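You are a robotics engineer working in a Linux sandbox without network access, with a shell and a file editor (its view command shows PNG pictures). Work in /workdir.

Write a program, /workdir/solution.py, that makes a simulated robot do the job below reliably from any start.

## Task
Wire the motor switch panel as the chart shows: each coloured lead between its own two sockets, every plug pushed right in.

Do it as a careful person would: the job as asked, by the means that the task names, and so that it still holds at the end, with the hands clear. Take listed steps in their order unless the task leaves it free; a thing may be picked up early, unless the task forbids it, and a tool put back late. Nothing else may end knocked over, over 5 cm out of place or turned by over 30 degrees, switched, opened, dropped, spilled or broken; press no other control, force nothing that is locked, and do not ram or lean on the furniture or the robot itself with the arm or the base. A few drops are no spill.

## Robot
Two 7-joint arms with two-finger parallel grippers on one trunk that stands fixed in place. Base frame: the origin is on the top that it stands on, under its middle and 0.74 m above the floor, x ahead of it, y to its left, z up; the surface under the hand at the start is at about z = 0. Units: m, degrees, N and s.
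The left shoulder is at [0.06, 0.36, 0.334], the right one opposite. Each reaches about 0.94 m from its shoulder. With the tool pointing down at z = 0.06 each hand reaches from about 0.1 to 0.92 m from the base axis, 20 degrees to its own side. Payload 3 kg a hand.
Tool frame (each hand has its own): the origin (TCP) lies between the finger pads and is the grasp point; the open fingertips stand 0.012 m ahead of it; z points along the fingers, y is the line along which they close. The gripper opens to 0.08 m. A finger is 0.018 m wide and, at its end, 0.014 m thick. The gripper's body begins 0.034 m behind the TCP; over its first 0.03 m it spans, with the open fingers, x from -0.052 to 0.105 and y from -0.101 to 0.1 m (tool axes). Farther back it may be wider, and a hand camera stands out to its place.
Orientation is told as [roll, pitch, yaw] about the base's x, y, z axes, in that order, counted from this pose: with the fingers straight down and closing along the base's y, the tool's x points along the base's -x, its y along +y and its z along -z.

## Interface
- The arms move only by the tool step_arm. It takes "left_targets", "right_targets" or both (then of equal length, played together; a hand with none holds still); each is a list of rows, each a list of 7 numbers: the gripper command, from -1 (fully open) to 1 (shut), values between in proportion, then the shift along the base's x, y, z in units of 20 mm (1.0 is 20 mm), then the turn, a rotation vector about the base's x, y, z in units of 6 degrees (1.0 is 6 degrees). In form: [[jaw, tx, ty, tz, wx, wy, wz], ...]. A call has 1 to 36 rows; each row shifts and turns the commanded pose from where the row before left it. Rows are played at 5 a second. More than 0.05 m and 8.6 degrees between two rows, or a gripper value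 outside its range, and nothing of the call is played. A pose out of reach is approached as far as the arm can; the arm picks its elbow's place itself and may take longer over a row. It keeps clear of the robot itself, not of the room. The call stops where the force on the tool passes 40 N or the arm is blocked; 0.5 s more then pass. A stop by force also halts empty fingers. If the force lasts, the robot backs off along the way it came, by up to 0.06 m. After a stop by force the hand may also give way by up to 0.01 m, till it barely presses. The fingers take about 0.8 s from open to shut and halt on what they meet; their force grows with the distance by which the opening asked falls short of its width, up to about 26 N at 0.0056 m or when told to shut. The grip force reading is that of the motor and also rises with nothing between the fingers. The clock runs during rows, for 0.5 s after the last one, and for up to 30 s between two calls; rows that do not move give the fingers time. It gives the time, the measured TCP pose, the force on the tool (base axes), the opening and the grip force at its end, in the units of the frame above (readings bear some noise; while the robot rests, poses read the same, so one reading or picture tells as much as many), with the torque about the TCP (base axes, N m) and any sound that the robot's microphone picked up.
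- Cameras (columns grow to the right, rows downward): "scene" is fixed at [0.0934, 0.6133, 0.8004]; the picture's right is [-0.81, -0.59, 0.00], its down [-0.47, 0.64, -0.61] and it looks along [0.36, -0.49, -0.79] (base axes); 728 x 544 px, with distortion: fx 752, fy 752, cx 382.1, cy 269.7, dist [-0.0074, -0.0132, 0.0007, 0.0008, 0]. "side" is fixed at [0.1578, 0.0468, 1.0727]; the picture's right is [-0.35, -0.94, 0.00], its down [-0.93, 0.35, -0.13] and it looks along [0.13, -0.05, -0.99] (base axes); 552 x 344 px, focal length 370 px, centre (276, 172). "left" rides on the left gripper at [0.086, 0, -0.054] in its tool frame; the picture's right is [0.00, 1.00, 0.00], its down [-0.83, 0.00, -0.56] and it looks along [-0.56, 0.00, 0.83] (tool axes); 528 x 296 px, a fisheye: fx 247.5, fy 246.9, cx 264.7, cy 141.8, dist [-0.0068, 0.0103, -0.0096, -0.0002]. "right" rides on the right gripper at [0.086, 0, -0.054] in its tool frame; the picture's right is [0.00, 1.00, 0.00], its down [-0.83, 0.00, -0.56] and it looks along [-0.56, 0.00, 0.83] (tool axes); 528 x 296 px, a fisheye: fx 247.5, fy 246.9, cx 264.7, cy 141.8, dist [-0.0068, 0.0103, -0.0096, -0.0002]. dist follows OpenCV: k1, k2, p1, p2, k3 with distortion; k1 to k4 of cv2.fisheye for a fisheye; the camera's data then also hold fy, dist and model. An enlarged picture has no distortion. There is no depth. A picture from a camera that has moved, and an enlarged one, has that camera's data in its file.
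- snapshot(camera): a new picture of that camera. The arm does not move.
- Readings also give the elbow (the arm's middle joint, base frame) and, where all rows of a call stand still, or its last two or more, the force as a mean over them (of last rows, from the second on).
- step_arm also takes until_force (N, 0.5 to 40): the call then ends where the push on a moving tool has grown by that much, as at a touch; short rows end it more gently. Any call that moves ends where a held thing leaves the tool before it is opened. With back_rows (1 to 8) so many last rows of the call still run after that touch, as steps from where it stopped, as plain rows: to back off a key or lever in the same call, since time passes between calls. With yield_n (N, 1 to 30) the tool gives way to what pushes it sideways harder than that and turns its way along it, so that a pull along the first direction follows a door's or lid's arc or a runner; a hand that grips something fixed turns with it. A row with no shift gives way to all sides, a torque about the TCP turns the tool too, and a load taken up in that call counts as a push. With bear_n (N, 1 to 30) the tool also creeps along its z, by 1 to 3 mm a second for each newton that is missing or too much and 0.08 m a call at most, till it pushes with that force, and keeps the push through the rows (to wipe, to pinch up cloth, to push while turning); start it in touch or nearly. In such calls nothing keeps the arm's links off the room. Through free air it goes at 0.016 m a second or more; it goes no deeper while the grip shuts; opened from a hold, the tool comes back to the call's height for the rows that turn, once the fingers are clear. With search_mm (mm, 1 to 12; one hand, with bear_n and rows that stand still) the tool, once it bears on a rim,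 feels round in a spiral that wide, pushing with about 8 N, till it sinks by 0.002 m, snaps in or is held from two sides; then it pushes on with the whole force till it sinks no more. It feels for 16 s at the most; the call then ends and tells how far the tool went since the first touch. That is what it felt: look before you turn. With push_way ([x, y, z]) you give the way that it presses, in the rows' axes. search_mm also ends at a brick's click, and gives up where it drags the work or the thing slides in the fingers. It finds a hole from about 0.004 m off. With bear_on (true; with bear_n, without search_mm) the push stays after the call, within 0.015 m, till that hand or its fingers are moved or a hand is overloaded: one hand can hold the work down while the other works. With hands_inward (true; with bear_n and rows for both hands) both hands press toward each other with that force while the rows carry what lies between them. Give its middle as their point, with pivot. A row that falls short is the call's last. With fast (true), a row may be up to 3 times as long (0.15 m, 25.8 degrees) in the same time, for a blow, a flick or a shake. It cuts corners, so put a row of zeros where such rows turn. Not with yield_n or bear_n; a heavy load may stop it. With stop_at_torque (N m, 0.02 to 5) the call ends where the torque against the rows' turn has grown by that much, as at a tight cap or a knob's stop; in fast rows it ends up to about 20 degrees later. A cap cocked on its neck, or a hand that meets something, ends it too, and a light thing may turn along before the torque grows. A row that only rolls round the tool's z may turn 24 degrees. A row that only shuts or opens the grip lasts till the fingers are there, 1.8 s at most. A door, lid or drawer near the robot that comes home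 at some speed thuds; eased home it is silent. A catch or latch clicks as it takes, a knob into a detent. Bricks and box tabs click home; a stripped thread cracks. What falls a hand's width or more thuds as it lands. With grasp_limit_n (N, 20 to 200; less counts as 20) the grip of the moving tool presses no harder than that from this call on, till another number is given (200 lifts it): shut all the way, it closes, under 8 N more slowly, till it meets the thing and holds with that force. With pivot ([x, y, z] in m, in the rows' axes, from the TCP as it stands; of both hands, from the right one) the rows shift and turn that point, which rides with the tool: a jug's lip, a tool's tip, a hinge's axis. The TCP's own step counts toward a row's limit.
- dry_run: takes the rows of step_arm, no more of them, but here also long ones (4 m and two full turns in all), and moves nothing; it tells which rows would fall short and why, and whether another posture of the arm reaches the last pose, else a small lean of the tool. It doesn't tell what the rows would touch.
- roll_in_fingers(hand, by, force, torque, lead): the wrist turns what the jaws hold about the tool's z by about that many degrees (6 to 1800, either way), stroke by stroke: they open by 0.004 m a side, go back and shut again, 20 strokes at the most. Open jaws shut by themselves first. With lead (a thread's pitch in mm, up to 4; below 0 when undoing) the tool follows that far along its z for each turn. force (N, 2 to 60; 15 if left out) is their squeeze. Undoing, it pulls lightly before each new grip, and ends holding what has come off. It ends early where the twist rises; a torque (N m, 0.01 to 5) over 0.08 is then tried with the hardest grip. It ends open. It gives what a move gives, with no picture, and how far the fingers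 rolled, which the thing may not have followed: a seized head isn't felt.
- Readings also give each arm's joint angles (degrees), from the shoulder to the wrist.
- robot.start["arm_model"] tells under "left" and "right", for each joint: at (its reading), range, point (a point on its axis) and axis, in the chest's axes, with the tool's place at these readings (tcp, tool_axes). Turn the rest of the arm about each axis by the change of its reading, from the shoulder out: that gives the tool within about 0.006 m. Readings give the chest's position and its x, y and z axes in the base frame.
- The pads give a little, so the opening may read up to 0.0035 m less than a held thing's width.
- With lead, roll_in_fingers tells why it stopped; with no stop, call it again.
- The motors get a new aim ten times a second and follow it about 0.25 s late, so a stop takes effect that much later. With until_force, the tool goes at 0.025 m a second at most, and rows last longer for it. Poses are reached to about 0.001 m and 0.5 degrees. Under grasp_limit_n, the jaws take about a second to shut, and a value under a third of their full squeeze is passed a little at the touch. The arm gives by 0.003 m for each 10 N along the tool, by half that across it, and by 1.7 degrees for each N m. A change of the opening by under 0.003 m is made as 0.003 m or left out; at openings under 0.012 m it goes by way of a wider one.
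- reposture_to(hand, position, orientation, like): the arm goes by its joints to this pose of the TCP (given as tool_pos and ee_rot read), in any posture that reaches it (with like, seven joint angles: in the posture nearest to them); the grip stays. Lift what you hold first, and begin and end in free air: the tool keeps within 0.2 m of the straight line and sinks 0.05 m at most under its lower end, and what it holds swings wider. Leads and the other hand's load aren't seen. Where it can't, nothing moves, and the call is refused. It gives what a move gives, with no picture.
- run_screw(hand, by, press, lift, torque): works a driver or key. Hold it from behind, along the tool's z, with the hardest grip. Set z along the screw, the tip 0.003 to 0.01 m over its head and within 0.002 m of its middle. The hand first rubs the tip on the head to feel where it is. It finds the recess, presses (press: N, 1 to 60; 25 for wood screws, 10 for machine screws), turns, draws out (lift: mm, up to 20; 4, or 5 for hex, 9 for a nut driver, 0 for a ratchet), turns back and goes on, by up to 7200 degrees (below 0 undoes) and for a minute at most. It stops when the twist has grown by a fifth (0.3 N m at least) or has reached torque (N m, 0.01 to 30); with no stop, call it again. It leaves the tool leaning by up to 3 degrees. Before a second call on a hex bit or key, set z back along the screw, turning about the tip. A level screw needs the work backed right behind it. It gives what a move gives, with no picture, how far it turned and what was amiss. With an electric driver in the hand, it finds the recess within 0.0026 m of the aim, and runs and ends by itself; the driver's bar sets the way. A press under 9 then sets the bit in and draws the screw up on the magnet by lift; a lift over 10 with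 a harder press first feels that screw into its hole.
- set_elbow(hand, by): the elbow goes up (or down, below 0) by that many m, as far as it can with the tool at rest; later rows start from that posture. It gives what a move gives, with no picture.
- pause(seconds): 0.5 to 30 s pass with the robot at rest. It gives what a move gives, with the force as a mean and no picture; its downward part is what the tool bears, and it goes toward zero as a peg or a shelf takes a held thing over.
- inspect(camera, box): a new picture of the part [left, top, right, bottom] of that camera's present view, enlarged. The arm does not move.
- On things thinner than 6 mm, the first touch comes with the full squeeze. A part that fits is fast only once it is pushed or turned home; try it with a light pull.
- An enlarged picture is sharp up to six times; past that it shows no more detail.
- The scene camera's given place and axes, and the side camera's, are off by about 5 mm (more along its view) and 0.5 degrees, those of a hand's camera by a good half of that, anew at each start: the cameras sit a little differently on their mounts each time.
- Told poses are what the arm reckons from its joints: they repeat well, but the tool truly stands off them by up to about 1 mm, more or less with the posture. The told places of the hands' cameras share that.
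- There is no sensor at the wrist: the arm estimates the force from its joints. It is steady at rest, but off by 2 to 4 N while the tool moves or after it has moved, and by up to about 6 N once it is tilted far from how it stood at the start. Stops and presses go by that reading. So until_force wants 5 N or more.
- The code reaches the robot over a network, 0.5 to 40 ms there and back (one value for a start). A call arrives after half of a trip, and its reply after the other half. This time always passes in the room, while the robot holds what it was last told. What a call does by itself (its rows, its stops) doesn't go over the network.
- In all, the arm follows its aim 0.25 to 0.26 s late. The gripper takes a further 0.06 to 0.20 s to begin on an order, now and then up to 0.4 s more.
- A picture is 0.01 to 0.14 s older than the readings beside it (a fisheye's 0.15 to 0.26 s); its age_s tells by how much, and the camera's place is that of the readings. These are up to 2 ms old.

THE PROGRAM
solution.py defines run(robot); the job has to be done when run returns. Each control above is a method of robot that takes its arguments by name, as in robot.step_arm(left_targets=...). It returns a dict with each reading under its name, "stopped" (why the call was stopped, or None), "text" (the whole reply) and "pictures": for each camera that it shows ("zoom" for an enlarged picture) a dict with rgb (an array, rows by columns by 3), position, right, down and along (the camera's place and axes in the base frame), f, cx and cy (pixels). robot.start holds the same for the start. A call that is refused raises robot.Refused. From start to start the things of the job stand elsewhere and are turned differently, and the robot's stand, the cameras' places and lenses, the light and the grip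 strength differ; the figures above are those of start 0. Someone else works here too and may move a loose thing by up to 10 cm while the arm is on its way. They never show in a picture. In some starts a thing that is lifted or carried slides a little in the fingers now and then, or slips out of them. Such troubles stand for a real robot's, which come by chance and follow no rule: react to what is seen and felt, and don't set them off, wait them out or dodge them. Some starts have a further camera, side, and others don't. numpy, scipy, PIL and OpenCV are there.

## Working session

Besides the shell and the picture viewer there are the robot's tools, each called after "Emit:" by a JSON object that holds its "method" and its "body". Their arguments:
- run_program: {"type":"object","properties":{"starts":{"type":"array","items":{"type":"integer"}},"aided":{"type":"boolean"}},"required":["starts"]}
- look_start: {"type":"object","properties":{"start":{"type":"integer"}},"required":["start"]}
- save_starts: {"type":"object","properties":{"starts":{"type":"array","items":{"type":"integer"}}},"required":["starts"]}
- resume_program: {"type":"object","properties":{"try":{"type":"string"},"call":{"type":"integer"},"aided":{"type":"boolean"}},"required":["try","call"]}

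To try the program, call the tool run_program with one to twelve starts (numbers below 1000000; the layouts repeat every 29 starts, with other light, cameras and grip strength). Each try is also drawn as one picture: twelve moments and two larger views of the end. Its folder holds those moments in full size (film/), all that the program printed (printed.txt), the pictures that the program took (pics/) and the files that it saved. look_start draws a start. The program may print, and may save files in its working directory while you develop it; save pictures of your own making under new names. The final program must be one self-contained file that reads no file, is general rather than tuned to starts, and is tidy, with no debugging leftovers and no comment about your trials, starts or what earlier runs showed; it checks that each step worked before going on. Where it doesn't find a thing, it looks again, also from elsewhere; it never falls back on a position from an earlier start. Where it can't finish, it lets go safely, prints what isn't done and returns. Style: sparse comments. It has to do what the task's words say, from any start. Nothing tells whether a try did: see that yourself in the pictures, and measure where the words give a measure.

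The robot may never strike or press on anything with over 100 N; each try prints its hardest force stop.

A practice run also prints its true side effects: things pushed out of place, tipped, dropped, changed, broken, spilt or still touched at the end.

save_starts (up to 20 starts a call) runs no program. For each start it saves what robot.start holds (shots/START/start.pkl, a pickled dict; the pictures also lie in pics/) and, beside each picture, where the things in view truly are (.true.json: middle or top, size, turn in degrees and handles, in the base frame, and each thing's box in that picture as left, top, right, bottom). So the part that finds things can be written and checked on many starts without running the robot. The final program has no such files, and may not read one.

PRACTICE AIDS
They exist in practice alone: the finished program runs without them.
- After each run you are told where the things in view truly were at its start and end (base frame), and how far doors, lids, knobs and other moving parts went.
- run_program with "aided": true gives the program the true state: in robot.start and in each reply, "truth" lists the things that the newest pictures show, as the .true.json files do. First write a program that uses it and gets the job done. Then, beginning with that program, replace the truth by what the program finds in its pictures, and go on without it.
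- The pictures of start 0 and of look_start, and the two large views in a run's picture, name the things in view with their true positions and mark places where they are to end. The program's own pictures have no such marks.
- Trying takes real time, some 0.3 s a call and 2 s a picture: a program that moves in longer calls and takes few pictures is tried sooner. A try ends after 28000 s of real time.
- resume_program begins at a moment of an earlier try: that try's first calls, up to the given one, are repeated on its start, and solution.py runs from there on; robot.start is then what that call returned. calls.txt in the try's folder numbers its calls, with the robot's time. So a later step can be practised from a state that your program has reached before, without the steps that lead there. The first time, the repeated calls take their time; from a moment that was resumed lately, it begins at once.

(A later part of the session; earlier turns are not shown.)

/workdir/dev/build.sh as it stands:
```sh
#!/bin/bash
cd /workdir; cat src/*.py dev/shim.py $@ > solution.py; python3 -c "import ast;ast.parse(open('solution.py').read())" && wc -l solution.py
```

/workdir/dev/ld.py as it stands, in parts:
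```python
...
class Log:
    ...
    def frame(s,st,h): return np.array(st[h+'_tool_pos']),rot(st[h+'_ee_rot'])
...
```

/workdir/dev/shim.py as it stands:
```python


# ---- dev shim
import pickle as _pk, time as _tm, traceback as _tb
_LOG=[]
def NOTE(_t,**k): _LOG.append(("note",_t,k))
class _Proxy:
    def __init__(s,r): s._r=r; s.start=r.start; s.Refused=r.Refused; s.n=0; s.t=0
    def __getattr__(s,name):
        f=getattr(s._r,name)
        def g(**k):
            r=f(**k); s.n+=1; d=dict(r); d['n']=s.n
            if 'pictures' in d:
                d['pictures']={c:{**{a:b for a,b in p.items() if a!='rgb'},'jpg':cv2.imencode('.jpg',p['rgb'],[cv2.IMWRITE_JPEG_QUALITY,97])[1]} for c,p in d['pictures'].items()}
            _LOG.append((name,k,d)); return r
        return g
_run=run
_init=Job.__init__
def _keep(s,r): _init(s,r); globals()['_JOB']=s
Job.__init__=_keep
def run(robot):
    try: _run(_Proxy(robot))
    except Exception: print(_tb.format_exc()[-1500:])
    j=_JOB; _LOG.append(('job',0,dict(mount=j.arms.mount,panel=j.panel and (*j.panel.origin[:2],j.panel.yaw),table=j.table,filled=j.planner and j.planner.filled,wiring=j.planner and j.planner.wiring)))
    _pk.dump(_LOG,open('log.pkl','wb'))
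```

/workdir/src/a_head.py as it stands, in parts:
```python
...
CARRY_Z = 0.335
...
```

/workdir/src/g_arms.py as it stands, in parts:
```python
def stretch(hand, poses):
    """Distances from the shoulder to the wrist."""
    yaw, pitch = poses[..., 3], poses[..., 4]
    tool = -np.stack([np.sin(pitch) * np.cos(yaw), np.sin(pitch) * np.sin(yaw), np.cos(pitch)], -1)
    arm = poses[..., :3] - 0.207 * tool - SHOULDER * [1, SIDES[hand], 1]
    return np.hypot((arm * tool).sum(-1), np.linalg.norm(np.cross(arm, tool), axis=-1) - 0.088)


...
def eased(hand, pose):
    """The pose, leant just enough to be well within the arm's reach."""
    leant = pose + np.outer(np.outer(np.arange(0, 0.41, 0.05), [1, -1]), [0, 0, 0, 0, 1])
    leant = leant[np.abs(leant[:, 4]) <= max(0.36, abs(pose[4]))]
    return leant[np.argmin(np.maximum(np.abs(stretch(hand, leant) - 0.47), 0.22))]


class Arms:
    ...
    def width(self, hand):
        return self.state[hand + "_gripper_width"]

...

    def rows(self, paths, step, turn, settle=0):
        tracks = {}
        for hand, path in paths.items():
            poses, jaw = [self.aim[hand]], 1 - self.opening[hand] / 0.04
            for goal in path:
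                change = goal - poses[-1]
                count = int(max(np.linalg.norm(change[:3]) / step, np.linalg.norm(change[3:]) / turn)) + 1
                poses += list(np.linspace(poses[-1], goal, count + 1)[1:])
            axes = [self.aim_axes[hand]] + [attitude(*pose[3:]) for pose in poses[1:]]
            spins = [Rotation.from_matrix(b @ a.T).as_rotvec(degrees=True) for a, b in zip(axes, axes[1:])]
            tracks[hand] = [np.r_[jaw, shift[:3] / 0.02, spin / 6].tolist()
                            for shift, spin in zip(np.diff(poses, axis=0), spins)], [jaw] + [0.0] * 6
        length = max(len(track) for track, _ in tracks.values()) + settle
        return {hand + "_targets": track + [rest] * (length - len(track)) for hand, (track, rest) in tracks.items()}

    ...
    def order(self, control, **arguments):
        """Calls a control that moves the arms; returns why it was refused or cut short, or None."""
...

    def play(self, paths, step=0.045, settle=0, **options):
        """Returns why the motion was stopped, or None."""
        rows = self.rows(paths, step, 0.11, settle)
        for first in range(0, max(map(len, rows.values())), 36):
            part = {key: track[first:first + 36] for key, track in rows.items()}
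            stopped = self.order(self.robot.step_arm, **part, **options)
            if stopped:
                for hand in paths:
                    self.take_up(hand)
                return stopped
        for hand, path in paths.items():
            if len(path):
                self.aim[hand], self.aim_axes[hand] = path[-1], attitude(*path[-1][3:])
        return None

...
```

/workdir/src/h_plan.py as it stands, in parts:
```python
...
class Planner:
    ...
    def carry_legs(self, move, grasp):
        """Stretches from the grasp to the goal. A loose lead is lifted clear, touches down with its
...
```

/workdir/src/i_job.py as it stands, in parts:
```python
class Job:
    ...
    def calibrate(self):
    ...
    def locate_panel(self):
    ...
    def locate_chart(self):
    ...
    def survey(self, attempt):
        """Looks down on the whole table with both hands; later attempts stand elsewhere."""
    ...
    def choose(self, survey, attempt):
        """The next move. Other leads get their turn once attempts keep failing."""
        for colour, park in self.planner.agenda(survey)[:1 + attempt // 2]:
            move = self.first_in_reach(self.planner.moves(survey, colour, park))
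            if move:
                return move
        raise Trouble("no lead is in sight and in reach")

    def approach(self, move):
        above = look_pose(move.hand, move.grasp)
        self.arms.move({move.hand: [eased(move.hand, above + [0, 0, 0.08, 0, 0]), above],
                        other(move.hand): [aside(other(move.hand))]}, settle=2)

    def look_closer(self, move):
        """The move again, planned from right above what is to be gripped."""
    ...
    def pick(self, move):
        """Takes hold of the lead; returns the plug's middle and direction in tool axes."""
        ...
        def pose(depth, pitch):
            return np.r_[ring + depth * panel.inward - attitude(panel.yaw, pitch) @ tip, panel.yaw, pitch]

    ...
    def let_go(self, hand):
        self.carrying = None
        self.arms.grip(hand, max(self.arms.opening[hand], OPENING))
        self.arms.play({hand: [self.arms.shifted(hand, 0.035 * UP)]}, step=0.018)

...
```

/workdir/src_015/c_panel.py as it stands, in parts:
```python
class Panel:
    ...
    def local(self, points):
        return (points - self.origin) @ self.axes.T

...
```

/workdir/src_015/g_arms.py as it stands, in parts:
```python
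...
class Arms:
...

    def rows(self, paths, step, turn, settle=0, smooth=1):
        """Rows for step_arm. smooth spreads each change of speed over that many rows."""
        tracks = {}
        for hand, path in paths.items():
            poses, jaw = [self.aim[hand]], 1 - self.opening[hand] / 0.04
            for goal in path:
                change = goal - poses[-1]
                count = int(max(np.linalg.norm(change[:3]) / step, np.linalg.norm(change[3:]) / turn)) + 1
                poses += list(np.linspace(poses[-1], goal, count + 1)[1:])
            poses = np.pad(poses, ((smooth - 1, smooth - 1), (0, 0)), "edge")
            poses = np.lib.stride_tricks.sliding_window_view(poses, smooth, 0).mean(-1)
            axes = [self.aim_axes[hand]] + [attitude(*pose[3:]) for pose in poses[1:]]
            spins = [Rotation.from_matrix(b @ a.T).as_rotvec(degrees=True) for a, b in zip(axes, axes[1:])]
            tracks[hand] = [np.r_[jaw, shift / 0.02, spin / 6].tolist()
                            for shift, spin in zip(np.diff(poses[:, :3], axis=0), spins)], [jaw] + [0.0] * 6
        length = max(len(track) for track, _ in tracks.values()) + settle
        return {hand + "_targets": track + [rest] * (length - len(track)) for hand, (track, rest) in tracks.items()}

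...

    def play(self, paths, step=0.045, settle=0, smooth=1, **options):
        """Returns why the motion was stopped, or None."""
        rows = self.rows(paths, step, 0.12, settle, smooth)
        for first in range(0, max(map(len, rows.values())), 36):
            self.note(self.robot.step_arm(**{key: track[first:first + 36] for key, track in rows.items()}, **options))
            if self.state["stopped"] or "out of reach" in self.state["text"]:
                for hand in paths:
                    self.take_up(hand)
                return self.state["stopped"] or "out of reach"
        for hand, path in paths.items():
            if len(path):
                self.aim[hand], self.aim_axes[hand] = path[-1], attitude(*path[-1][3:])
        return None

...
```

View /workdir/tmp/a.png

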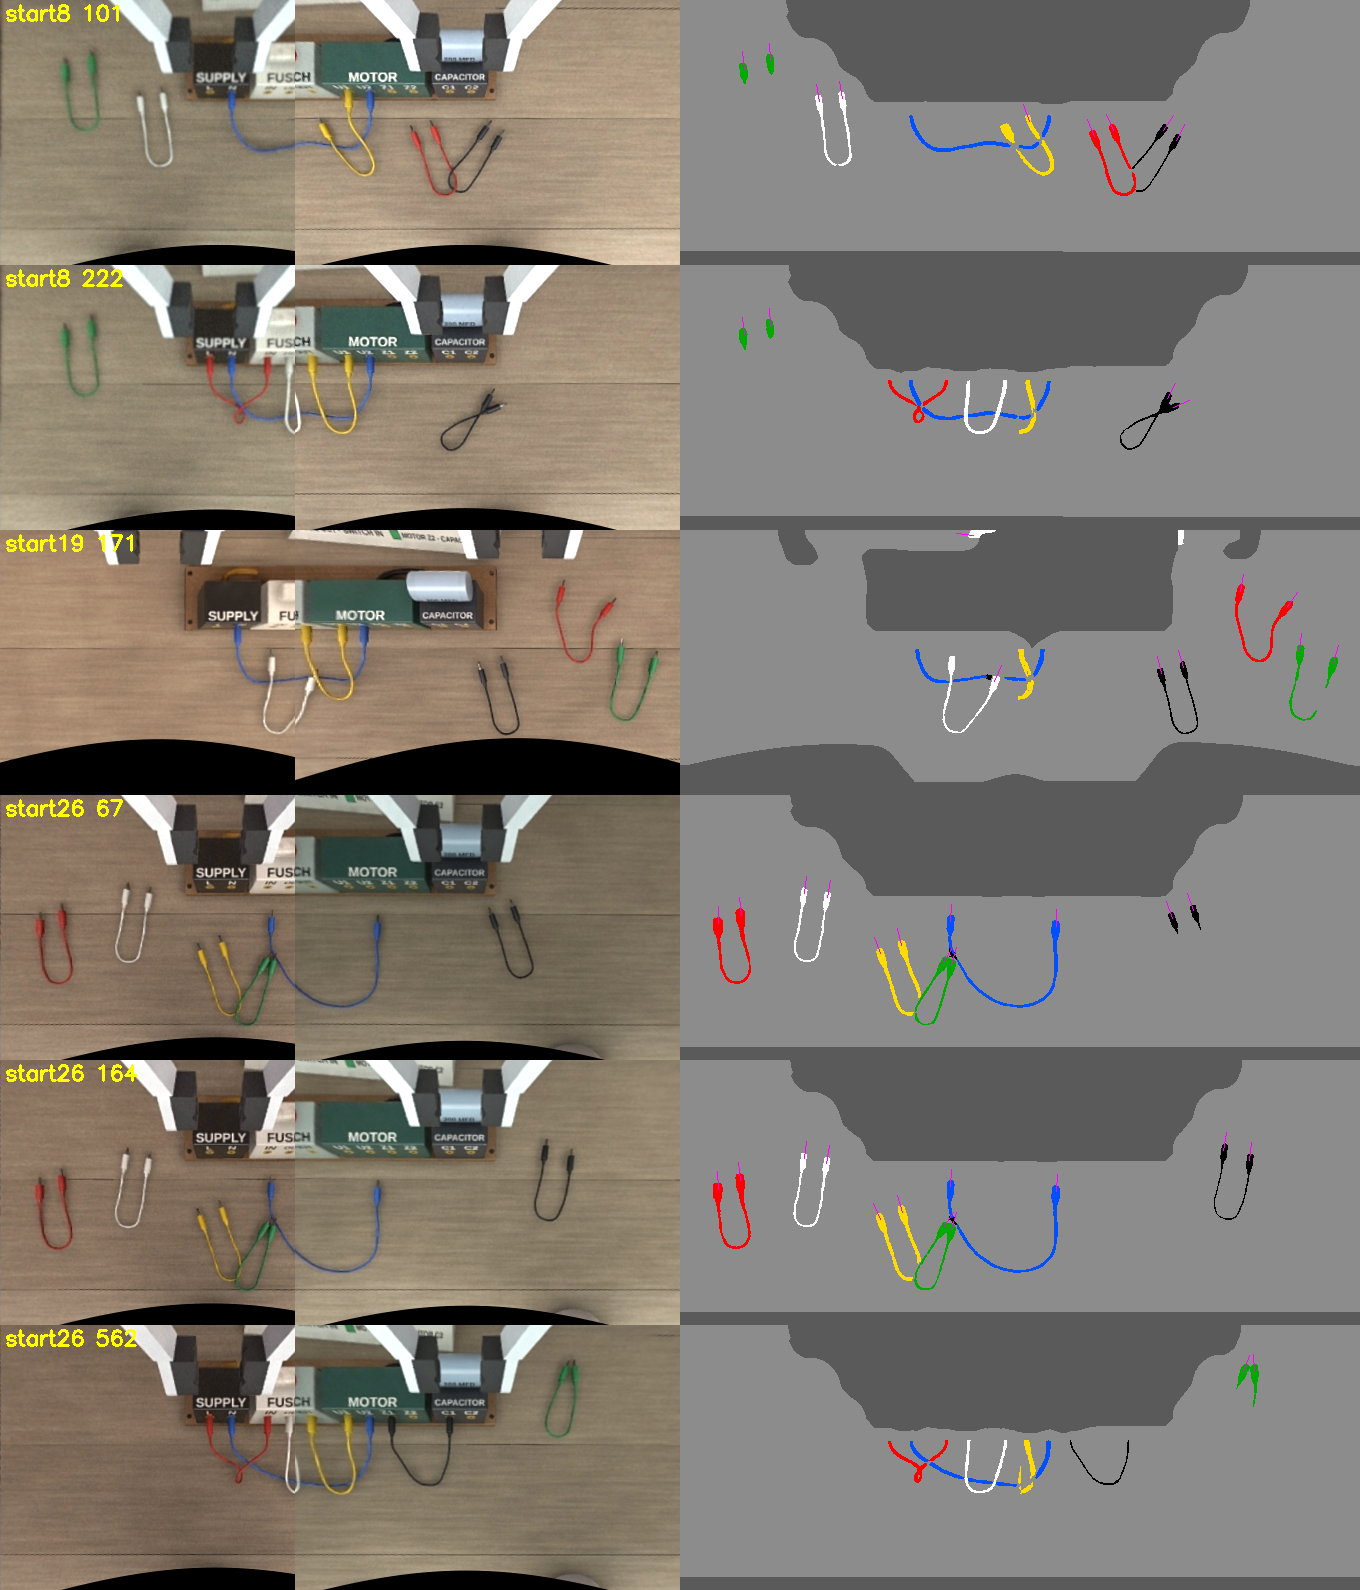

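```bash
cd /workdir && cat > dev/x5.py <<'EOF'
VARIANTS={'V6':[(0,.26),(-.053,.19),(-.079,.125),(-.105,.06)],
 'W1':[(0,.285),(-.05,.235),(-.085,.19),(-.105,.125),(-.115,.06)],
 'W2':[(0,.275),(-.07,.24),(-.11,.19),(-.13,.125),(-.13,.06)],
 'W3':[(0,.27),(-.06,.235),(-.075,.19),(-.08,.125),(-.085,.06)]}
def _run(robot):
    import time
    j=Job(robot); a=j.arms; j.calibrate(); j.locate_panel(); j.locate_chart(); P=j.panel
    globals()['STANCES']=((-0.25,0,0),)
    move=j.choose(j.survey(0),0); hand=move.hand; j.approach(move); move=j.look_closer(move); j.pick(move); s=move.hold.side
    u1,v1,_=P.local(move.goal[:3]); lane=v1+0.02*s; land=u1+0.06; print(move.colour,hand,s,u1,v1)
    def at(u,v,z): return eased(hand,P.pose(u,v,z,-0.25))
    def B():
        r=robot.dry_run(**{hand+'_targets':[[1,0,0,0,0,0,0]]}); T=[t for t in r.get('truth',[]) if t['name']==move.colour+' plug']
        if len(T)<2: return '?'
        t=max(T,key=lambda t:np.linalg.norm(np.array(t['centre'])-a.frame(hand)[0])); p=P.local(np.array(t['centre']))*1000
        return f"({p[0]-u1*1000-47:4.0f},{(p[1]-v1*1000)*s:4.0f},{p[2]:3.0f} y{((t['yaw']+90+180)%360-180)*s:4.0f} t{t['tilt']:2})"
    a.move({hand:j.planner.carry_legs(move,a.aim[hand])[0]},step=0.04)
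    for k in range(16):
        name=list(VARIANTS)[k%4]; wait=('rows','pause')[(k//4)%2]
        a.play({hand:[at(u1-0.02,v1,.13),at(u1-.02,v1,CARRY_Z),at(land-.04,lane-np.sign(v1)*(0.1+0.03*k),CARRY_Z),at(land-.04,lane,CARRY_Z),at(land,lane,CARRY_Z)][2*(k==0):]},step=0.04,settle=9*(wait=='rows'))
        if wait=='pause': a.order(robot.pause,seconds=1.8)
        h=B()
        path=[at(land+du,v1+0.02*s*np.clip((z-.06)/.13,0,1),z) for du,z in VARIANTS[name]]+[P.pose(u1,v1,.047,-.25)]
        a.play({hand:path},step=0.025,settle=2); laid=B()
        a.play({hand:[P.pose(u1+.026,v1,.06,-.25)]},step=0.01); print(k,name,wait,'hang',h,'laid',laid,'end',B(),a.width(hand))
    a.play({hand:[P.pose(u1,v1,.02,-.25)]},step=0.01); j.let_go(hand)
EOF
bash dev/build.sh dev/x5.py
```

```text
1320 solution.py
```

Emit:
{"method": "run_program", "body": {"starts": [0,4,8,27], "aided": true}}

```text
start 0: the program ran to its end; ended at 261 s after 133 calls; force stops 0; side effects: none; picture: runs/018_start0/film.png
truly, at the start (base frame, m): yellow link lead middle [0.267, 0.234, 0.003]; yellow plug middle [0.35, 0.254, 0.006], turned -92.0 degrees; yellow plug middle [0.348, 0.208, 0.006], turned -92.0 degrees; green link lead middle [0.247, 0.145, 0.003]; green plug middle [0.332, 0.151, 0.006], turned -102.0 degrees; green plug middle [0.323, 0.106, 0.006], turned -101.0 degrees; blue link lead middle [0.26, -0.023, 0.003]; blue plug middle [0.379, 0.068, 0.006], turned -99.0 degrees; blue plug middle [0.345, -0.145, 0.006], turned -99.0 degrees; red link lead middle [0.246, -0.251, 0.003]; red plug middle [0.32, -0.208, 0.006], turned -75.0 degrees; red plug middle [0.332, -0.252, 0.006], turned -75.0 degrees; black link lead middle [0.299, -0.327,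 0.003]; black plug middle [0.385, -0.325, 0.006], turned -103.0 degrees; black plug middle [0.374, -0.369, 0.006], turned -103.0 degrees; white link lead middle [0.304, 0.38, 0.003]
truly, at the end (base frame, m): yellow link lead middle [0.317, -0.635, 0.004]; yellow plug middle [0.404, -0.613, 0.006], turned -92.0 degrees; yellow plug middle [0.394, -0.66, 0.006], turned -90.0 degrees; green link lead middle [0.247, 0.145, 0.003]; green plug middle [0.332, 0.151, 0.006], turned -102.0 degrees; green plug middle [0.323, 0.106, 0.006], turned -101.0 degrees; blue link lead middle [0.26, -0.023, 0.003]; blue plug middle [0.379, 0.068, 0.006], turned -99.0 degrees; blue plug middle [0.345, -0.145, 0.006], turned -99.0 degrees; red link lead middle [0.246, -0.251, 0.003]; red plug middle [0.32, -0.208, 0.006], turned -75.0 degrees; red plug middle [0.332, -0.252, 0.006], turned -75.0 degrees; black link lead middle [0.299, -0.327, 0.003]; black plug middle [0.385, -0.325, 0.006], turned -103.0 degrees; black plug middle [0.374, -0.369, 0.006], turned -103.0 degrees; white link lead middle [0.304, 0.38, 0.003]
yellow right 1 -0.05128531019492841 -0.6200000000000002
0 V6 rows hang ( -54,  37, 94 y 146 t 8) laid ( -46,  41,  6 y  -9 t90) end ( -30,  55,  6 y  10 t90) 0.0104
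1 W1 rows hang ( -10,  61, 98 y 137 t21) laid ( -55,  41,  6 y  -2 t90) end ( -37,  61,  6 y  16 t90) 0.0104
2 W2 rows hang ( -43,  43, 91 y 142 t11) laid ( -74,  62,  6 y  18 t90) end ( -65,  81,  6 y  37 t90) 0.0104
3 W3 rows hang ( -57, -24, 91 y 154 t 9) laid ( -52,  14,  6 y -16 t90) end ( -24,  31,  6 y  -6 t90) 0.0101
4 V6 pause hang ( -83,  57, 96 y 144 t14) laid ( -55, 108,  6 y  23 t90) end ( -55, 112,  6 y  36 t90) 0.0101
5 W1 pause hang ( -11,  22, 87 y 144 t15) laid ( -56,  52,  6 y   5 t90) end ( -46,  69,  6 y  21 t90) 0.0101
6 W2 pause hang ( -37,  26, 86 y 142 t 9) laid ( -68,  59,  6 y  14 t90) end ( -59,  78,  6 y  31 t90) 0.0101
7 W3 pause hang ( -44,  35, 87 y 142 t 9) laid ( -48,  41,  6 y  -3 t90) end ( -35,  56,  6 y   8 t90) 0.0101
8 V6 rows hang ( -15,  14, 84 y 140 t13) laid ( -47,  40,  6 y -13 t90) end ( -31,  56,  6 y   5 t90) 0.0101
9 W1 rows hang ( -76,  37, 90 y 143 t 9) laid (-200, 103,  6 y  93 t90) end (-198, 104,  6 y 111 t90) 0.0101
10 W2 rows hang ( -40,  27, 82 y 142 t 7) laid (-218, 115,  6 y 103 t90) end (-214, 112,  6 y 120 t90) 0.0101
11 W3 rows hang ( -38,  30, 78 y 142 t 7) laid ( -39,  63,  6 y   1 t90) end ( -33,  72,  6 y   8 t90) 0.0101
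12 V6 pause hang ( -34,  27, 73 y 144 t 7) laid ( -41,  37,  6 y -18 t90) end ( -23,  50,  6 y  -5 t90) 0.0101
13 W1 pause hang ( -32,  26, 71 y 143 t 7) laid ( -49,  42,  6 y -10 t90) end ( -32,  58,  6 y   4 t90) 0.0101
14 W2 pause hang ( -28,  35, 65 y 145 t 8) laid ( -55,  62,  6 y   2 t90) end ( -41,  80,  6 y  19 t90) 0.0101
15 W3 pause hang ( -24,  35, 62 y 143 t 8) laid ( -35,  37,  6 y -11 t90) end ( -21,  47,  6 y  -7 t90) 0.0101

start 4: the program ran to its end; ended at 260 s after 132 calls; force stops 0; side effects: none; picture: runs/018_start4/film.png
truly, at the start (base frame, m): yellow link lead middle [0.214, 0.219, 0.003]; yellow plug middle [0.299, 0.223, 0.006], turned -102.0 degrees; yellow plug middle [0.29, 0.178, 0.006], turned -102.0 degrees; green link lead middle [0.292, 0.142, 0.003]; green plug middle [0.368, 0.181, 0.006], turned -78.0 degrees; green plug middle [0.377, 0.136, 0.006], turned -78.0 degrees; blue link lead middle [0.255, -0.051, 0.003]; blue plug middle [0.344, 0.068, 0.006], turned -84.0 degrees; blue plug middle [0.369, -0.146, 0.006], turned -84.0 degrees; red link lead middle [0.198, -0.109, 0.004]; red plug middle [0.279, -0.08, 0.006], turned -86.0 degrees; red plug middle [0.281, -0.126, 0.006], turned -85.0 degrees; black link lead middle [0.282, -0.241, 0.003]; black plug middle [0.367, -0.236, 0.006], turned -102.0 degrees; black plug middle [0.358, -0.281, 0.006], turned -101.0 degrees; white link lead middle [0.249, 0.319, 0.003]
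truly, at the end (base frame, m): yellow link lead middle [0.214, 0.219, 0.003]; yellow plug middle [0.299, 0.223, 0.006], turned -102.0 degrees; yellow plug middle [0.29, 0.178, 0.006], turned -102.0 degrees; green link lead middle [0.292, 0.142, 0.003]; green plug middle [0.368, 0.181, 0.006], turned -78.0 degrees; green plug middle [0.377, 0.136, 0.006], turned -78.0 degrees; blue link lead middle [0.254, -0.051, 0.003]; blue plug middle [0.344, 0.068, 0.006], turned -84.0 degrees; blue plug middle [0.368, -0.146, 0.006], turned -84.0 degrees; red link lead middle [0.37, -0.463, 0.004]; red plug middle [0.453, -0.451, 0.007], turned -102.0 degrees; red plug middle [0.45, -0.499, 0.006], turned -97.0 degrees; black link lead middle [0.282, -0.241, 0.003]; black plug middle [0.367, -0.236, 0.006], turned -102.0 degrees; black plug middle [0.358, -0.281, 0.006], turned -101.0 degrees; white link lead middle [0.249, 0.319, 0.003]
red right -1 0.008714689805071668 -0.41000000000000003
0 V6 rows hang ( -47,  61,108 y 135 t16) laid ( -48,  30,  6 y  -9 t90) end ( -25,  54,  6 y   8 t90) 0.0105
1 W1 rows hang (   5,  14, 98 y 148 t19) laid ( -86, 105,  6 y  36 t90) end ( -84, 110,  6 y  53 t90) 0.0105
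2 W2 rows hang ( -53,  29, 99 y 145 t 7) laid ( -91,  73,  6 y  33 t90) end ( -85,  90,  6 y  51 t90) 0.0105
3 W3 rows hang ( -33,  76,106 y 134 t20) laid ( -51,  83,  6 y  14 t90) end ( -48,  89,  6 y  27 t90) 0.0105
4 V6 pause hang ( -74,  -4,100 y 152 t 5) laid ( -56,  60,  6 y   2 t90) end ( -44,  74,  6 y  22 t90) 0.0105
5 W1 pause hang ( -74,  31, 99 y 150 t 7) laid ( -94,  83,  6 y  33 t90) end ( -90,  97,  6 y  52 t90) 0.0101
6 W2 pause hang ( -55,  60,101 y 140 t14) laid (-205, 119,  6 y 101 t90) end (-200, 115,  6 y 116 t90) 0.0101
7 W3 pause hang ( -44,  35, 96 y 140 t 9) laid ( -60,  85,  6 y  20 t90) end ( -57,  92,  6 y  31 t90) 0.0101
8 V6 rows hang ( -45,  34, 95 y 140 t 8) laid ( -52,  42,  6 y  -7 t90) end ( -36,  58,  6 y  11 t90) 0.0101
9 W1 rows hang ( -44,  35, 95 y 140 t 9) laid (-225,  83,  6 y 109 t90) end (-222,  83,  6 y 126 t90) 0.0101
10 W2 rows hang ( -43,  38, 95 y 140 t 9) laid (-261,  77,  6 y 132 t90) end (-241,  72,  6 y 142 t90) 0.0101
11 W3 rows hang ( -62,  21, 93 y 145 t 3) laid (-106, 124,  6 y  54 t90) end (-106, 125,  6 y  64 t90) 0.0101
12 V6 pause hang ( -36,  22, 92 y 141 t 8) laid ( -53,  43,  6 y  -4 t90) end ( -38,  60,  6 y  13 t90) 0.0101
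13 W1 pause hang ( -42,  36, 93 y 140 t 9) laid (-174, 122,  6 y  83 t90) end (-172, 122,  6 y  98 t90) 0.0101
14 W2 pause hang ( -38,  32, 89 y 140 t 9) laid (-179, 120,  6 y  85 t90) end (-178, 119,  6 y 101 t90) 0.0101
15 W3 pause hang ( -38,  26, 88 y 140 t 7) laid ( -48,  32,  6 y  -3 t90) end ( -35,  48,  6 y   7 t90) 0.0101

start 8: the program ran to its end; ended at 259 s after 133 calls; force stops 0; side effects: none; picture: runs/018_start8/film.png
truly, at the start (base frame, m): yellow link lead middle [0.203, 0.155, 0.003]; yellow plug middle [0.284, 0.181, 0.006], turned -87.0 degrees; yellow plug middle [0.286, 0.138, 0.006], turned -85.0 degrees; green link lead middle [0.288, 0.104, 0.003]; green plug middle [0.365, 0.141, 0.006], turned -79.0 degrees; green plug middle [0.373, 0.096, 0.006], turned -80.0 degrees; blue link lead middle [0.227, -0.053, 0.003]; blue plug middle [0.303, 0.075, 0.006], turned -77.0 degrees; blue plug middle [0.351, -0.134, 0.006], turned -77.0 degrees; red link lead middle [0.284, -0.24, 0.005]; red plug middle [0.356, -0.191, 0.006], turned -68.0 degrees; red plug middle [0.366, -0.23, 0.006], turned -68.0 degrees; black link lead middle [0.29, -0.296, 0.004]; black plug middle [0.368, -0.329, 0.006], turned -125.0 degrees; black plug middle [0.348, -0.356, 0.006], turned -120.0 degrees; white link lead middle [0.347, 0.326, 0.003]
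truly, at the end (base frame, m): yellow link lead middle [0.311, -0.627, 0.004]; yellow plug middle [0.373, -0.548, 0.006], turned -56.0 degrees; yellow plug middle [0.399, -0.661, 0.007], turned -86.0 degrees; green link lead middle [0.288, 0.106, 0.003]; green plug middle [0.365, 0.141, 0.006], turned -81.0 degrees; green plug middle [0.373, 0.096, 0.006], turned -80.0 degrees; blue link lead middle [0.227, -0.053, 0.003]; blue plug middle [0.303, 0.075, 0.006], turned -77.0 degrees; blue plug middle [0.351, -0.134, 0.006], turned -77.0 degrees; red link lead middle [0.284, -0.24, 0.005]; red plug middle [0.356, -0.191, 0.006], turned -68.0 degrees; red plug middle [0.366, -0.23, 0.006], turned -68.0 degrees; black link lead middle [0.29, -0.296, 0.004]; black plug middle [0.368, -0.329, 0.006], turned -125.0 degrees; black plug middle [0.348, -0.356, 0.006], turned -120.0 degrees; white link lead middle [0.347, 0.326, 0.003]
yellow right 1 -0.05128531019492823 -0.6200000000000002
0 V6 rows hang ( -38,  62, 99 y 140 t16) laid ( -48,  35,  6 y -10 t90) end ( -27,  50,  6 y   6 t90) 0.0104
1 W1 rows hang ( -50,  17, 92 y 151 t 5) laid ( -61,  52,  6 y   9 t90) end ( -47,  69,  6 y  28 t90) 0.0098
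2 W2 rows hang ( -44,  42, 97 y 137 t11) laid ( -88,  69,  6 y  33 t90) end ( -82,  87,  6 y  50 t90) 0.0098
3 W3 rows hang ( -89,  26,101 y 144 t 8) laid ( -47,  35,  6 y  -3 t90) end ( -31,  51,  6 y  10 t90) 0.0098
4 V6 pause hang ( -50,  69, 98 y 137 t15) laid ( -61,  71,  6 y  13 t90) end ( -55,  84,  6 y  32 t90) 0.0098
5 W1 pause hang ( -54,  43, 95 y 139 t 8) laid ( -60,  52,  6 y   7 t90) end ( -46,  71,  6 y  26 t90) 0.0101
6 W2 pause hang ( -50,  37, 95 y 140 t 8) laid ( -74,  63,  6 y  21 t90) end ( -65,  82,  6 y  39 t90) 0.0101
7 W3 pause hang ( -47,  25, 92 y 142 t 6) laid ( -45,  40,  6 y  -2 t90) end ( -30,  56,  6 y  11 t90) 0.0101
8 V6 rows hang ( -39,  40, 93 y 139 t10) laid ( -44,  46,  6 y  -7 t90) end ( -30,  60,  6 y  11 t90) 0.0101
9 W1 rows hang ( -19,   2, 90 y 145 t12) laid ( -93,  91,  6 y  36 t90) end ( -91, 103,  6 y  54 t90) 0.0101
10 W2 rows hang ( -45,  34, 92 y 140 t 9) laid ( -73,  63,  6 y  19 t90) end ( -65,  83,  6 y  38 t90) 0.0101
11 W3 rows hang ( -43,  24, 91 y 142 t 7) laid ( -49,  43,  6 y   0 t90) end ( -34,  61,  6 y  15 t90) 0.0101
12 V6 pause hang ( -26,  27, 90 y 141 t11) laid ( -41,  45,  6 y -10 t90) end ( -27,  59,  6 y   8 t90) 0.0101
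13 W1 pause hang ( -43,  37, 91 y 140 t 9) laid ( -49,  49,  6 y  -2 t90) end ( -36,  66,  6 y  17 t90) 0.0101
14 W2 pause hang ( -42,  39, 91 y 140 t 9) laid ( -69,  62,  6 y  17 t90) end ( -61,  83,  6 y  36 t90) 0.0101
15 W3 pause hang ( -15,  16, 88 y 144 t12) laid ( -55, 112,  6 y  24 t90) end ( -55, 115,  6 y  36 t90) 0.0101

start 27: the program ran to its end; ended at 262 s after 134 calls; force stops 0; side effects: none; picture: runs/018_start27/film.png
truly, at the start (base frame, m): yellow link lead middle [0.221, 0.317, 0.003]; yellow plug middle [0.304, 0.337, 0.006], turned -92.0 degrees; yellow plug middle [0.303, 0.291, 0.006], turned -92.0 degrees; green link lead middle [0.225, 0.214, 0.003]; green plug middle [0.304, 0.249, 0.006], turned -78.0 degrees; green plug middle [0.305, 0.22, 0.006], turned -71.0 degrees; blue link lead middle [0.201, 0.055, 0.003]; blue plug middle [0.315, 0.142, 0.006], turned -101.0 degrees; blue plug middle [0.29, -0.06, 0.006], turned -96.0 degrees; red link lead middle [0.233, -0.155, 0.003]; red plug middle [0.302, -0.105, 0.006], turned -70.0 degrees; red plug middle [0.318, -0.148, 0.006], turned -70.0 degrees; black link lead middle [0.248, -0.233, 0.003]; black plug middle [0.331, -0.214, 0.006], turned -93.0 degrees; black plug middle [0.329, -0.26, 0.006], turned -93.0 degrees; white link lead middle [0.332, 0.486, 0.003]
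truly, at the end (base frame, m): yellow link lead middle [0.352, -0.401, 0.004]; yellow plug middle [0.324, -0.291, 0.006], turned 2.0 degrees; yellow plug middle [0.464, -0.408, 0.007], turned -79.0 degrees; green link lead middle [0.225, 0.214, 0.003]; green plug middle [0.304, 0.249, 0.006], turned -78.0 degrees; green plug middle [0.305, 0.22, 0.006], turned -71.0 degrees; blue link lead middle [0.201, 0.055, 0.003]; blue plug middle [0.315, 0.142, 0.006], turned -101.0 degrees; blue plug middle [0.29, -0.06, 0.006], turned -96.0 degrees; red link lead middle [0.233, -0.155, 0.003]; red plug middle [0.302, -0.105, 0.006], turned -70.0 degrees; red plug middle [0.318, -0.148, 0.006], turned -70.0 degrees; black link lead middle [0.248, -0.231, 0.003]; black plug middle [0.331, -0.214, 0.006], turned -93.0 degrees; black plug middle [0.33, -0.259, 0.006], turned -94.0 degrees; white link lead middle [0.332, 0.486, 0.003]
yellow right 1 0.06871468980507173 -0.47000000000000003
0 V6 rows hang ( -52,  50, 99 y 145 t11) laid ( -48,  38,  6 y  -8 t90) end ( -27,  54,  6 y   8 t90) 0.0107
1 W1 rows hang ( -43,  40, 95 y 147 t10) laid (-230, 107,  6 y 114 t90) end (-224, 104,  6 y 127 t90) 0.0106
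2 W2 rows hang ( -54,  30, 94 y 150 t 6) laid (-231, 124,  6 y 115 t90) end (-218, 116,  6 y 126 t90) 0.0106
3 W3 rows hang ( -52,  27, 93 y 151 t 5) laid (-187, 124,  6 y  89 t90) end (-185, 123,  6 y 104 t90) 0.0106
4 V6 pause hang ( -51,  29, 92 y 151 t 6) laid ( -49,  48,  6 y  -5 t90) end ( -34,  63,  6 y  12 t90) 0.0106
5 W1 pause hang ( -50,  33, 91 y 151 t 7) laid (-237,  93,  6 y 114 t90) end (-232,  92,  6 y 131 t90) 0.0106
6 W2 pause hang ( -51,  34, 91 y 151 t 7) laid (-239, 122,  6 y 119 t90) end (-225, 113,  6 y 129 t90) 0.0106
7 W3 pause hang ( -50,  54, 94 y 148 t11) laid (-203, 112,  6 y  95 t90) end (-200, 112,  6 y 112 t90) 0.0106
8 V6 rows hang ( -75,  14, 93 y 157 t 4) laid ( -57,  67,  6 y   7 t90) end ( -48,  81,  6 y  24 t90) 0.0106
9 W1 rows hang ( -47,  36, 89 y 152 t 7) laid (-246,  86,  6 y 120 t90) end (-241,  85,  6 y 136 t90) 0.0106
10 W2 rows hang ( -48,  35, 89 y 152 t 7) laid (-236, 122,  6 y 117 t90) end (-224, 114,  6 y 129 t90) 0.0106
11 W3 rows hang ( -48,  35, 89 y 152 t 7) laid (-201, 113,  6 y  94 t90) end (-199, 113,  6 y 111 t90) 0.0106
12 V6 pause hang ( -48,  35, 88 y 152 t 7) laid ( -53,  53,  6 y  -3 t90) end ( -39,  70,  6 y  16 t90) 0.0106
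13 W1 pause hang ( -47,  35, 88 y 152 t 7) laid (-212, 126,  6 y 103 t90) end (-208, 123,  6 y 118 t90) 0.0106
14 W2 pause hang ( -46,  40, 88 y 152 t 8) laid (-275,  69,  6 y 140 t90) end (-255,  65,  6 y 149 t90) 0.0106
15 W3 pause hang ( -45,  38, 87 y 152 t 7) laid (-176, 121,  6 y  83 t90) end (-175, 121,  6 y  98 t90) 0.0106
```

```bash
cd /workdir && python3 - <<'EOF'
p='src/g_arms.py'; s=open(p).read()
s=s.replace("""    def rows(self, paths, step, turn, settle=0):
        tracks = {}""","""    def rows(self, paths, step, turn, settle=0, smooth=1):
        \"\"\"Rows for step_arm. smooth spreads each change of speed over that many rows.\"\"\"
        tracks = {}""")
s=s.replace("""            axes = [self.aim_axes[hand]]""","""            poses = np.pad(poses, ((smooth - 1, smooth - 1), (0, 0)), "edge")
            poses = np.lib.stride_tricks.sliding_window_view(poses, smooth, 0).mean(-1)
            axes = [self.aim_axes[hand]]""")
s=s.replace("def play(self, paths, step=0.045, settle=0, **options):","def play(self, paths, step=0.045, settle=0, smooth=1, **options):")
s=s.replace("rows = self.rows(paths, step, 0.11, settle)","rows = self.rows(paths, step, 0.11, settle, smooth)")
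open(p,'w').write(s)
s=open('dev/x5.py').read()
s=s[s.index('def _run'):]
s='''VARIANTS={'V6':[(0,.26),(-.053,.19),(-.079,.125),(-.105,.06)],
 'S1':[(0,.243),(-.045,.185),(-.075,.125),(-.105,.06)],
 'S2':[(0,.26),(-.033,.19),(-.07,.125),(-.11,.06)],
 'S3':[(0,.225),(-.05,.165),(-.085,.11),(-.11,.06)]}
'''+s
s=s.replace("wait=('rows','pause')[(k//4)%2]","wait=('none','smooth')[(k//4)%2]").replace("range(16)","range(24)").replace("0.1+0.03*k","0.1+0.07*(k*3%7)")
s=s.replace("settle=9*(wait=='rows'))","settle=7*(wait!='none'),smooth=1+4*(wait!='none'))")
s=s.replace("print(k,name,wait,'hang',h,'laid',laid,'end',B(),a.width(hand))","print(k,name,wait,'hang',h,'laid',laid,'end',B(),file=F,flush=True)").replace("    import time\n","    F=open('out.txt','w')\n")
s=s.replace("globals()['STANCES']=((-0.25,0,0),)","globals()['STANCES']=((-0.25,0,0),); globals()['strain']=lambda hand,path,f=strain: f(hand,path)+30*max(0,np.max(stretch(hand,np.array(path)))-0.55)")
open('dev/x5.py','w').write(s)
EOF
bash dev/build.sh dev/x5.py
```

```text
1323 solution.py
```

Emit:
{"method": "run_program", "body": {"starts": [0,4,19,27], "aided": true}}

```text
start 0: the program ran to its end; ended at 338 s after 176 calls; force stops 0; side effects: none; picture: runs/019_start0/film.png
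truly, at the start (base frame, m): yellow link lead middle [0.267, 0.234, 0.003]; yellow plug middle [0.35, 0.254, 0.006], turned -92.0 degrees; yellow plug middle [0.348, 0.208, 0.006], turned -92.0 degrees; green link lead middle [0.247, 0.145, 0.003]; green plug middle [0.332, 0.151, 0.006], turned -102.0 degrees; green plug middle [0.323, 0.106, 0.006], turned -101.0 degrees; blue link lead middle [0.26, -0.023, 0.003]; blue plug middle [0.379, 0.068, 0.006], turned -99.0 degrees; blue plug middle [0.345, -0.145, 0.006], turned -99.0 degrees; red link lead middle [0.246, -0.251, 0.003]; red plug middle [0.32, -0.208, 0.006], turned -75.0 degrees; red plug middle [0.332, -0.252, 0.006], turned -75.0 degrees; black link lead middle [0.299, -0.327, 0.003]; black plug middle [0.385, -0.325, 0.006], turned -103.0 degrees; black plug middle [0.374, -0.369, 0.006], turned -103.0 degrees; white link lead middle [0.304, 0.38, 0.003]
truly, at the end (base frame, m): yellow link lead middle [0.33, -0.624, 0.003]; yellow plug middle [0.426, -0.608, 0.006], turned -97.0 degrees; yellow plug middle [0.395, -0.659, 0.006], turned -90.0 degrees; green link lead middle [0.247, 0.145, 0.003]; green plug middle [0.332, 0.151, 0.006], turned -102.0 degrees; green plug middle [0.323, 0.106, 0.006], turned -101.0 degrees; blue link lead middle [0.26, -0.023, 0.003]; blue plug middle [0.379, 0.068, 0.006], turned -99.0 degrees; blue plug middle [0.345, -0.145, 0.006], turned -99.0 degrees; red link lead middle [0.246, -0.251, 0.003]; red plug middle [0.32, -0.208, 0.006], turned -75.0 degrees; red plug middle [0.332, -0.252, 0.006], turned -75.0 degrees; black link lead middle [0.299, -0.327, 0.003]; black plug middle [0.385, -0.325, 0.006], turned -103.0 degrees; black plug middle [0.374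, -0.369, 0.006], turned -103.0 degrees; white link lead middle [0.304, 0.38, 0.003]
yellow right 1 -0.0512853101949283 -0.6200000000000001

start 4: the program ran to its end; ended at 333 s after 176 calls; force stops 0; side effects: none; picture: runs/019_start4/film.png
truly, at the start (base frame, m): yellow link lead middle [0.214, 0.219, 0.003]; yellow plug middle [0.299, 0.223, 0.006], turned -102.0 degrees; yellow plug middle [0.29, 0.178, 0.006], turned -102.0 degrees; green link lead middle [0.292, 0.142, 0.003]; green plug middle [0.368, 0.181, 0.006], turned -78.0 degrees; green plug middle [0.377, 0.136, 0.006], turned -78.0 degrees; blue link lead middle [0.255, -0.051, 0.003]; blue plug middle [0.344, 0.068, 0.006], turned -84.0 degrees; blue plug middle [0.369, -0.146, 0.006], turned -84.0 degrees; red link lead middle [0.198, -0.109, 0.004]; red plug middle [0.279, -0.08, 0.006], turned -86.0 degrees; red plug middle [0.281, -0.126, 0.006], turned -85.0 degrees; black link lead middle [0.282, -0.241, 0.003]; black plug middle [0.367, -0.236, 0.006], turned -102.0 degrees; black plug middle [0.358, -0.281, 0.006], turned -101.0 degrees; white link lead middle [0.249, 0.319, 0.003]
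truly, at the end (base frame, m): yellow link lead middle [0.214, 0.219, 0.003]; yellow plug middle [0.299, 0.223, 0.006], turned -102.0 degrees; yellow plug middle [0.29, 0.178, 0.006], turned -102.0 degrees; green link lead middle [0.292, 0.142, 0.003]; green plug middle [0.368, 0.181, 0.006], turned -78.0 degrees; green plug middle [0.377, 0.136, 0.006], turned -78.0 degrees; blue link lead middle [0.254, -0.05, 0.003]; blue plug middle [0.344, 0.068, 0.006], turned -84.0 degrees; blue plug middle [0.368, -0.146, 0.006], turned -85.0 degrees; red link lead middle [0.427, 0.472, 0.004]; red plug middle [0.511, 0.491, 0.007], turned -97.0 degrees; red plug middle [0.506, 0.445, 0.006], turned -86.0 degrees; black link lead middle [0.282, -0.241, 0.003]; black plug middle [0.367, -0.236, 0.006], turned -102.0 degrees; black plug middle [0.358, -0.281, 0.006], turned -101.0 degrees; white link lead middle [0.249, 0.319, 0.003]
red left -1 0.06871468980507167 0.5300000000000001

start 19: the program ran to its end; ended at 340 s after 176 calls; force stops 0; side effects: none; picture: runs/019_start19/film.png
truly, at the start (base frame, m): yellow link lead middle [0.242, 0.23, 0.003]; yellow plug middle [0.327, 0.243, 0.006], turned -97.0 degrees; yellow plug middle [0.321, 0.198, 0.006], turned -97.0 degrees; green link lead middle [0.23, 0.105, 0.003]; green plug middle [0.304, 0.149, 0.006], turned -74.0 degrees; green plug middle [0.316, 0.105, 0.006], turned -74.0 degrees; blue link lead middle [0.234, -0.009, 0.003]; blue plug middle [0.376, 0.035, 0.006], turned -119.0 degrees; blue plug middle [0.271, -0.152, 0.006], turned -119.0 degrees; red link lead middle [0.308, -0.166, 0.003]; red plug middle [0.38, -0.115, 0.006], turned -85.0 degrees; red plug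 middle [0.384, -0.161, 0.006], turned -85.0 degrees; black link lead middle [0.269, -0.367, 0.003]; black plug middle [0.343, -0.323, 0.006], turned -75.0 degrees; black plug middle [0.355, -0.367, 0.006], turned -75.0 degrees; white link lead middle [0.387, 0.422, 0.003]
truly, at the end (base frame, m): yellow link lead middle [0.242, 0.23, 0.003]; yellow plug middle [0.327, 0.243, 0.006], turned -97.0 degrees; yellow plug middle [0.321, 0.198, 0.006], turned -97.0 degrees; green link lead middle [0.23, 0.105, 0.003]; green plug middle [0.304, 0.149, 0.006], turned -74.0 degrees; green plug middle [0.316, 0.105, 0.006], turned -74.0 degrees; blue link lead middle [0.217, -0.002, 0.003]; blue plug middle [0.376, 0.035, 0.006], turned -119.0 degrees; blue plug middle [0.204, -0.166, 0.006], turned -143.0 degrees; red link lead middle [0.44, -0.517, 0.004]; red plug middle [0.501, -0.449, 0.006], turned -79.0 degrees; red plug middle [0.526, -0.526, 0.006], turned -86.0 degrees; black link lead middle [0.269, -0.367, 0.003]; black plug middle [0.343, -0.323, 0.006], turned -75.0 degrees; black plug middle [0.355, -0.367, 0.006], turned -75.0 degrees; white link lead middle [0.387, 0.422, 0.003]
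red right -1 0.06871468980507171 -0.44

start 27: the program ran to its end; ended at 188 s after 166 calls; force stops 0; side effects: none; picture: runs/019_start27/film.png
truly, at the start (base frame, m): yellow link lead middle [0.221, 0.317, 0.003]; yellow plug middle [0.304, 0.337, 0.006], turned -92.0 degrees; yellow plug middle [0.303, 0.291, 0.006], turned -92.0 degrees; green link lead middle [0.225, 0.214, 0.003]; green plug middle [0.304, 0.249, 0.006], turned -78.0 degrees; green plug middle [0.305, 0.22, 0.006], turned -71.0 degrees; blue link lead middle [0.201, 0.055, 0.003]; blue plug middle [0.315, 0.142, 0.006], turned -101.0 degrees; blue plug middle [0.29, -0.06, 0.006], turned -96.0 degrees; red link lead middle [0.233, -0.155, 0.003]; red plug middle [0.302, -0.105, 0.006], turned -70.0 degrees; red plug middle [0.318, -0.148, 0.006], turned -70.0 degrees; black link lead middle [0.248, -0.233, 0.003]; black plug middle [0.331, -0.214, 0.006], turned -93.0 degrees; black plug middle [0.329, -0.26, 0.006], turned -93.0 degrees; white link lead middle [0.332, 0.486, 0.003]
truly, at the end (base frame, m): yellow link lead middle [0.363, -0.402, 0.004]; yellow plug middle [0.405, -0.315, 0.006], turned -45.0 degrees; yellow plug middle [0.459, -0.41, 0.007], turned -76.0 degrees; green link lead middle [0.225, 0.214, 0.003]; green plug middle [0.304, 0.249, 0.006], turned -78.0 degrees; green plug middle [0.305, 0.22, 0.006], turned -71.0 degrees; blue link lead middle [0.201, 0.055, 0.003]; blue plug middle [0.315, 0.142, 0.006], turned -101.0 degrees; blue plug middle [0.29, -0.06, 0.006], turned -96.0 degrees; red link lead middle [0.233, -0.155, 0.003]; red plug middle [0.302, -0.105, 0.006], turned -70.0 degrees; red plug middle [0.318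, -0.148, 0.006], turned -70.0 degrees; black link lead middle [0.248, -0.233, 0.003]; black plug middle [0.331, -0.214, 0.006], turned -93.0 degrees; black plug middle [0.329, -0.26, 0.006], turned -93.0 degrees; white link lead middle [0.332, 0.486, 0.003]
yellow right 1 0.06871468980507173 -0.47000000000000003
```

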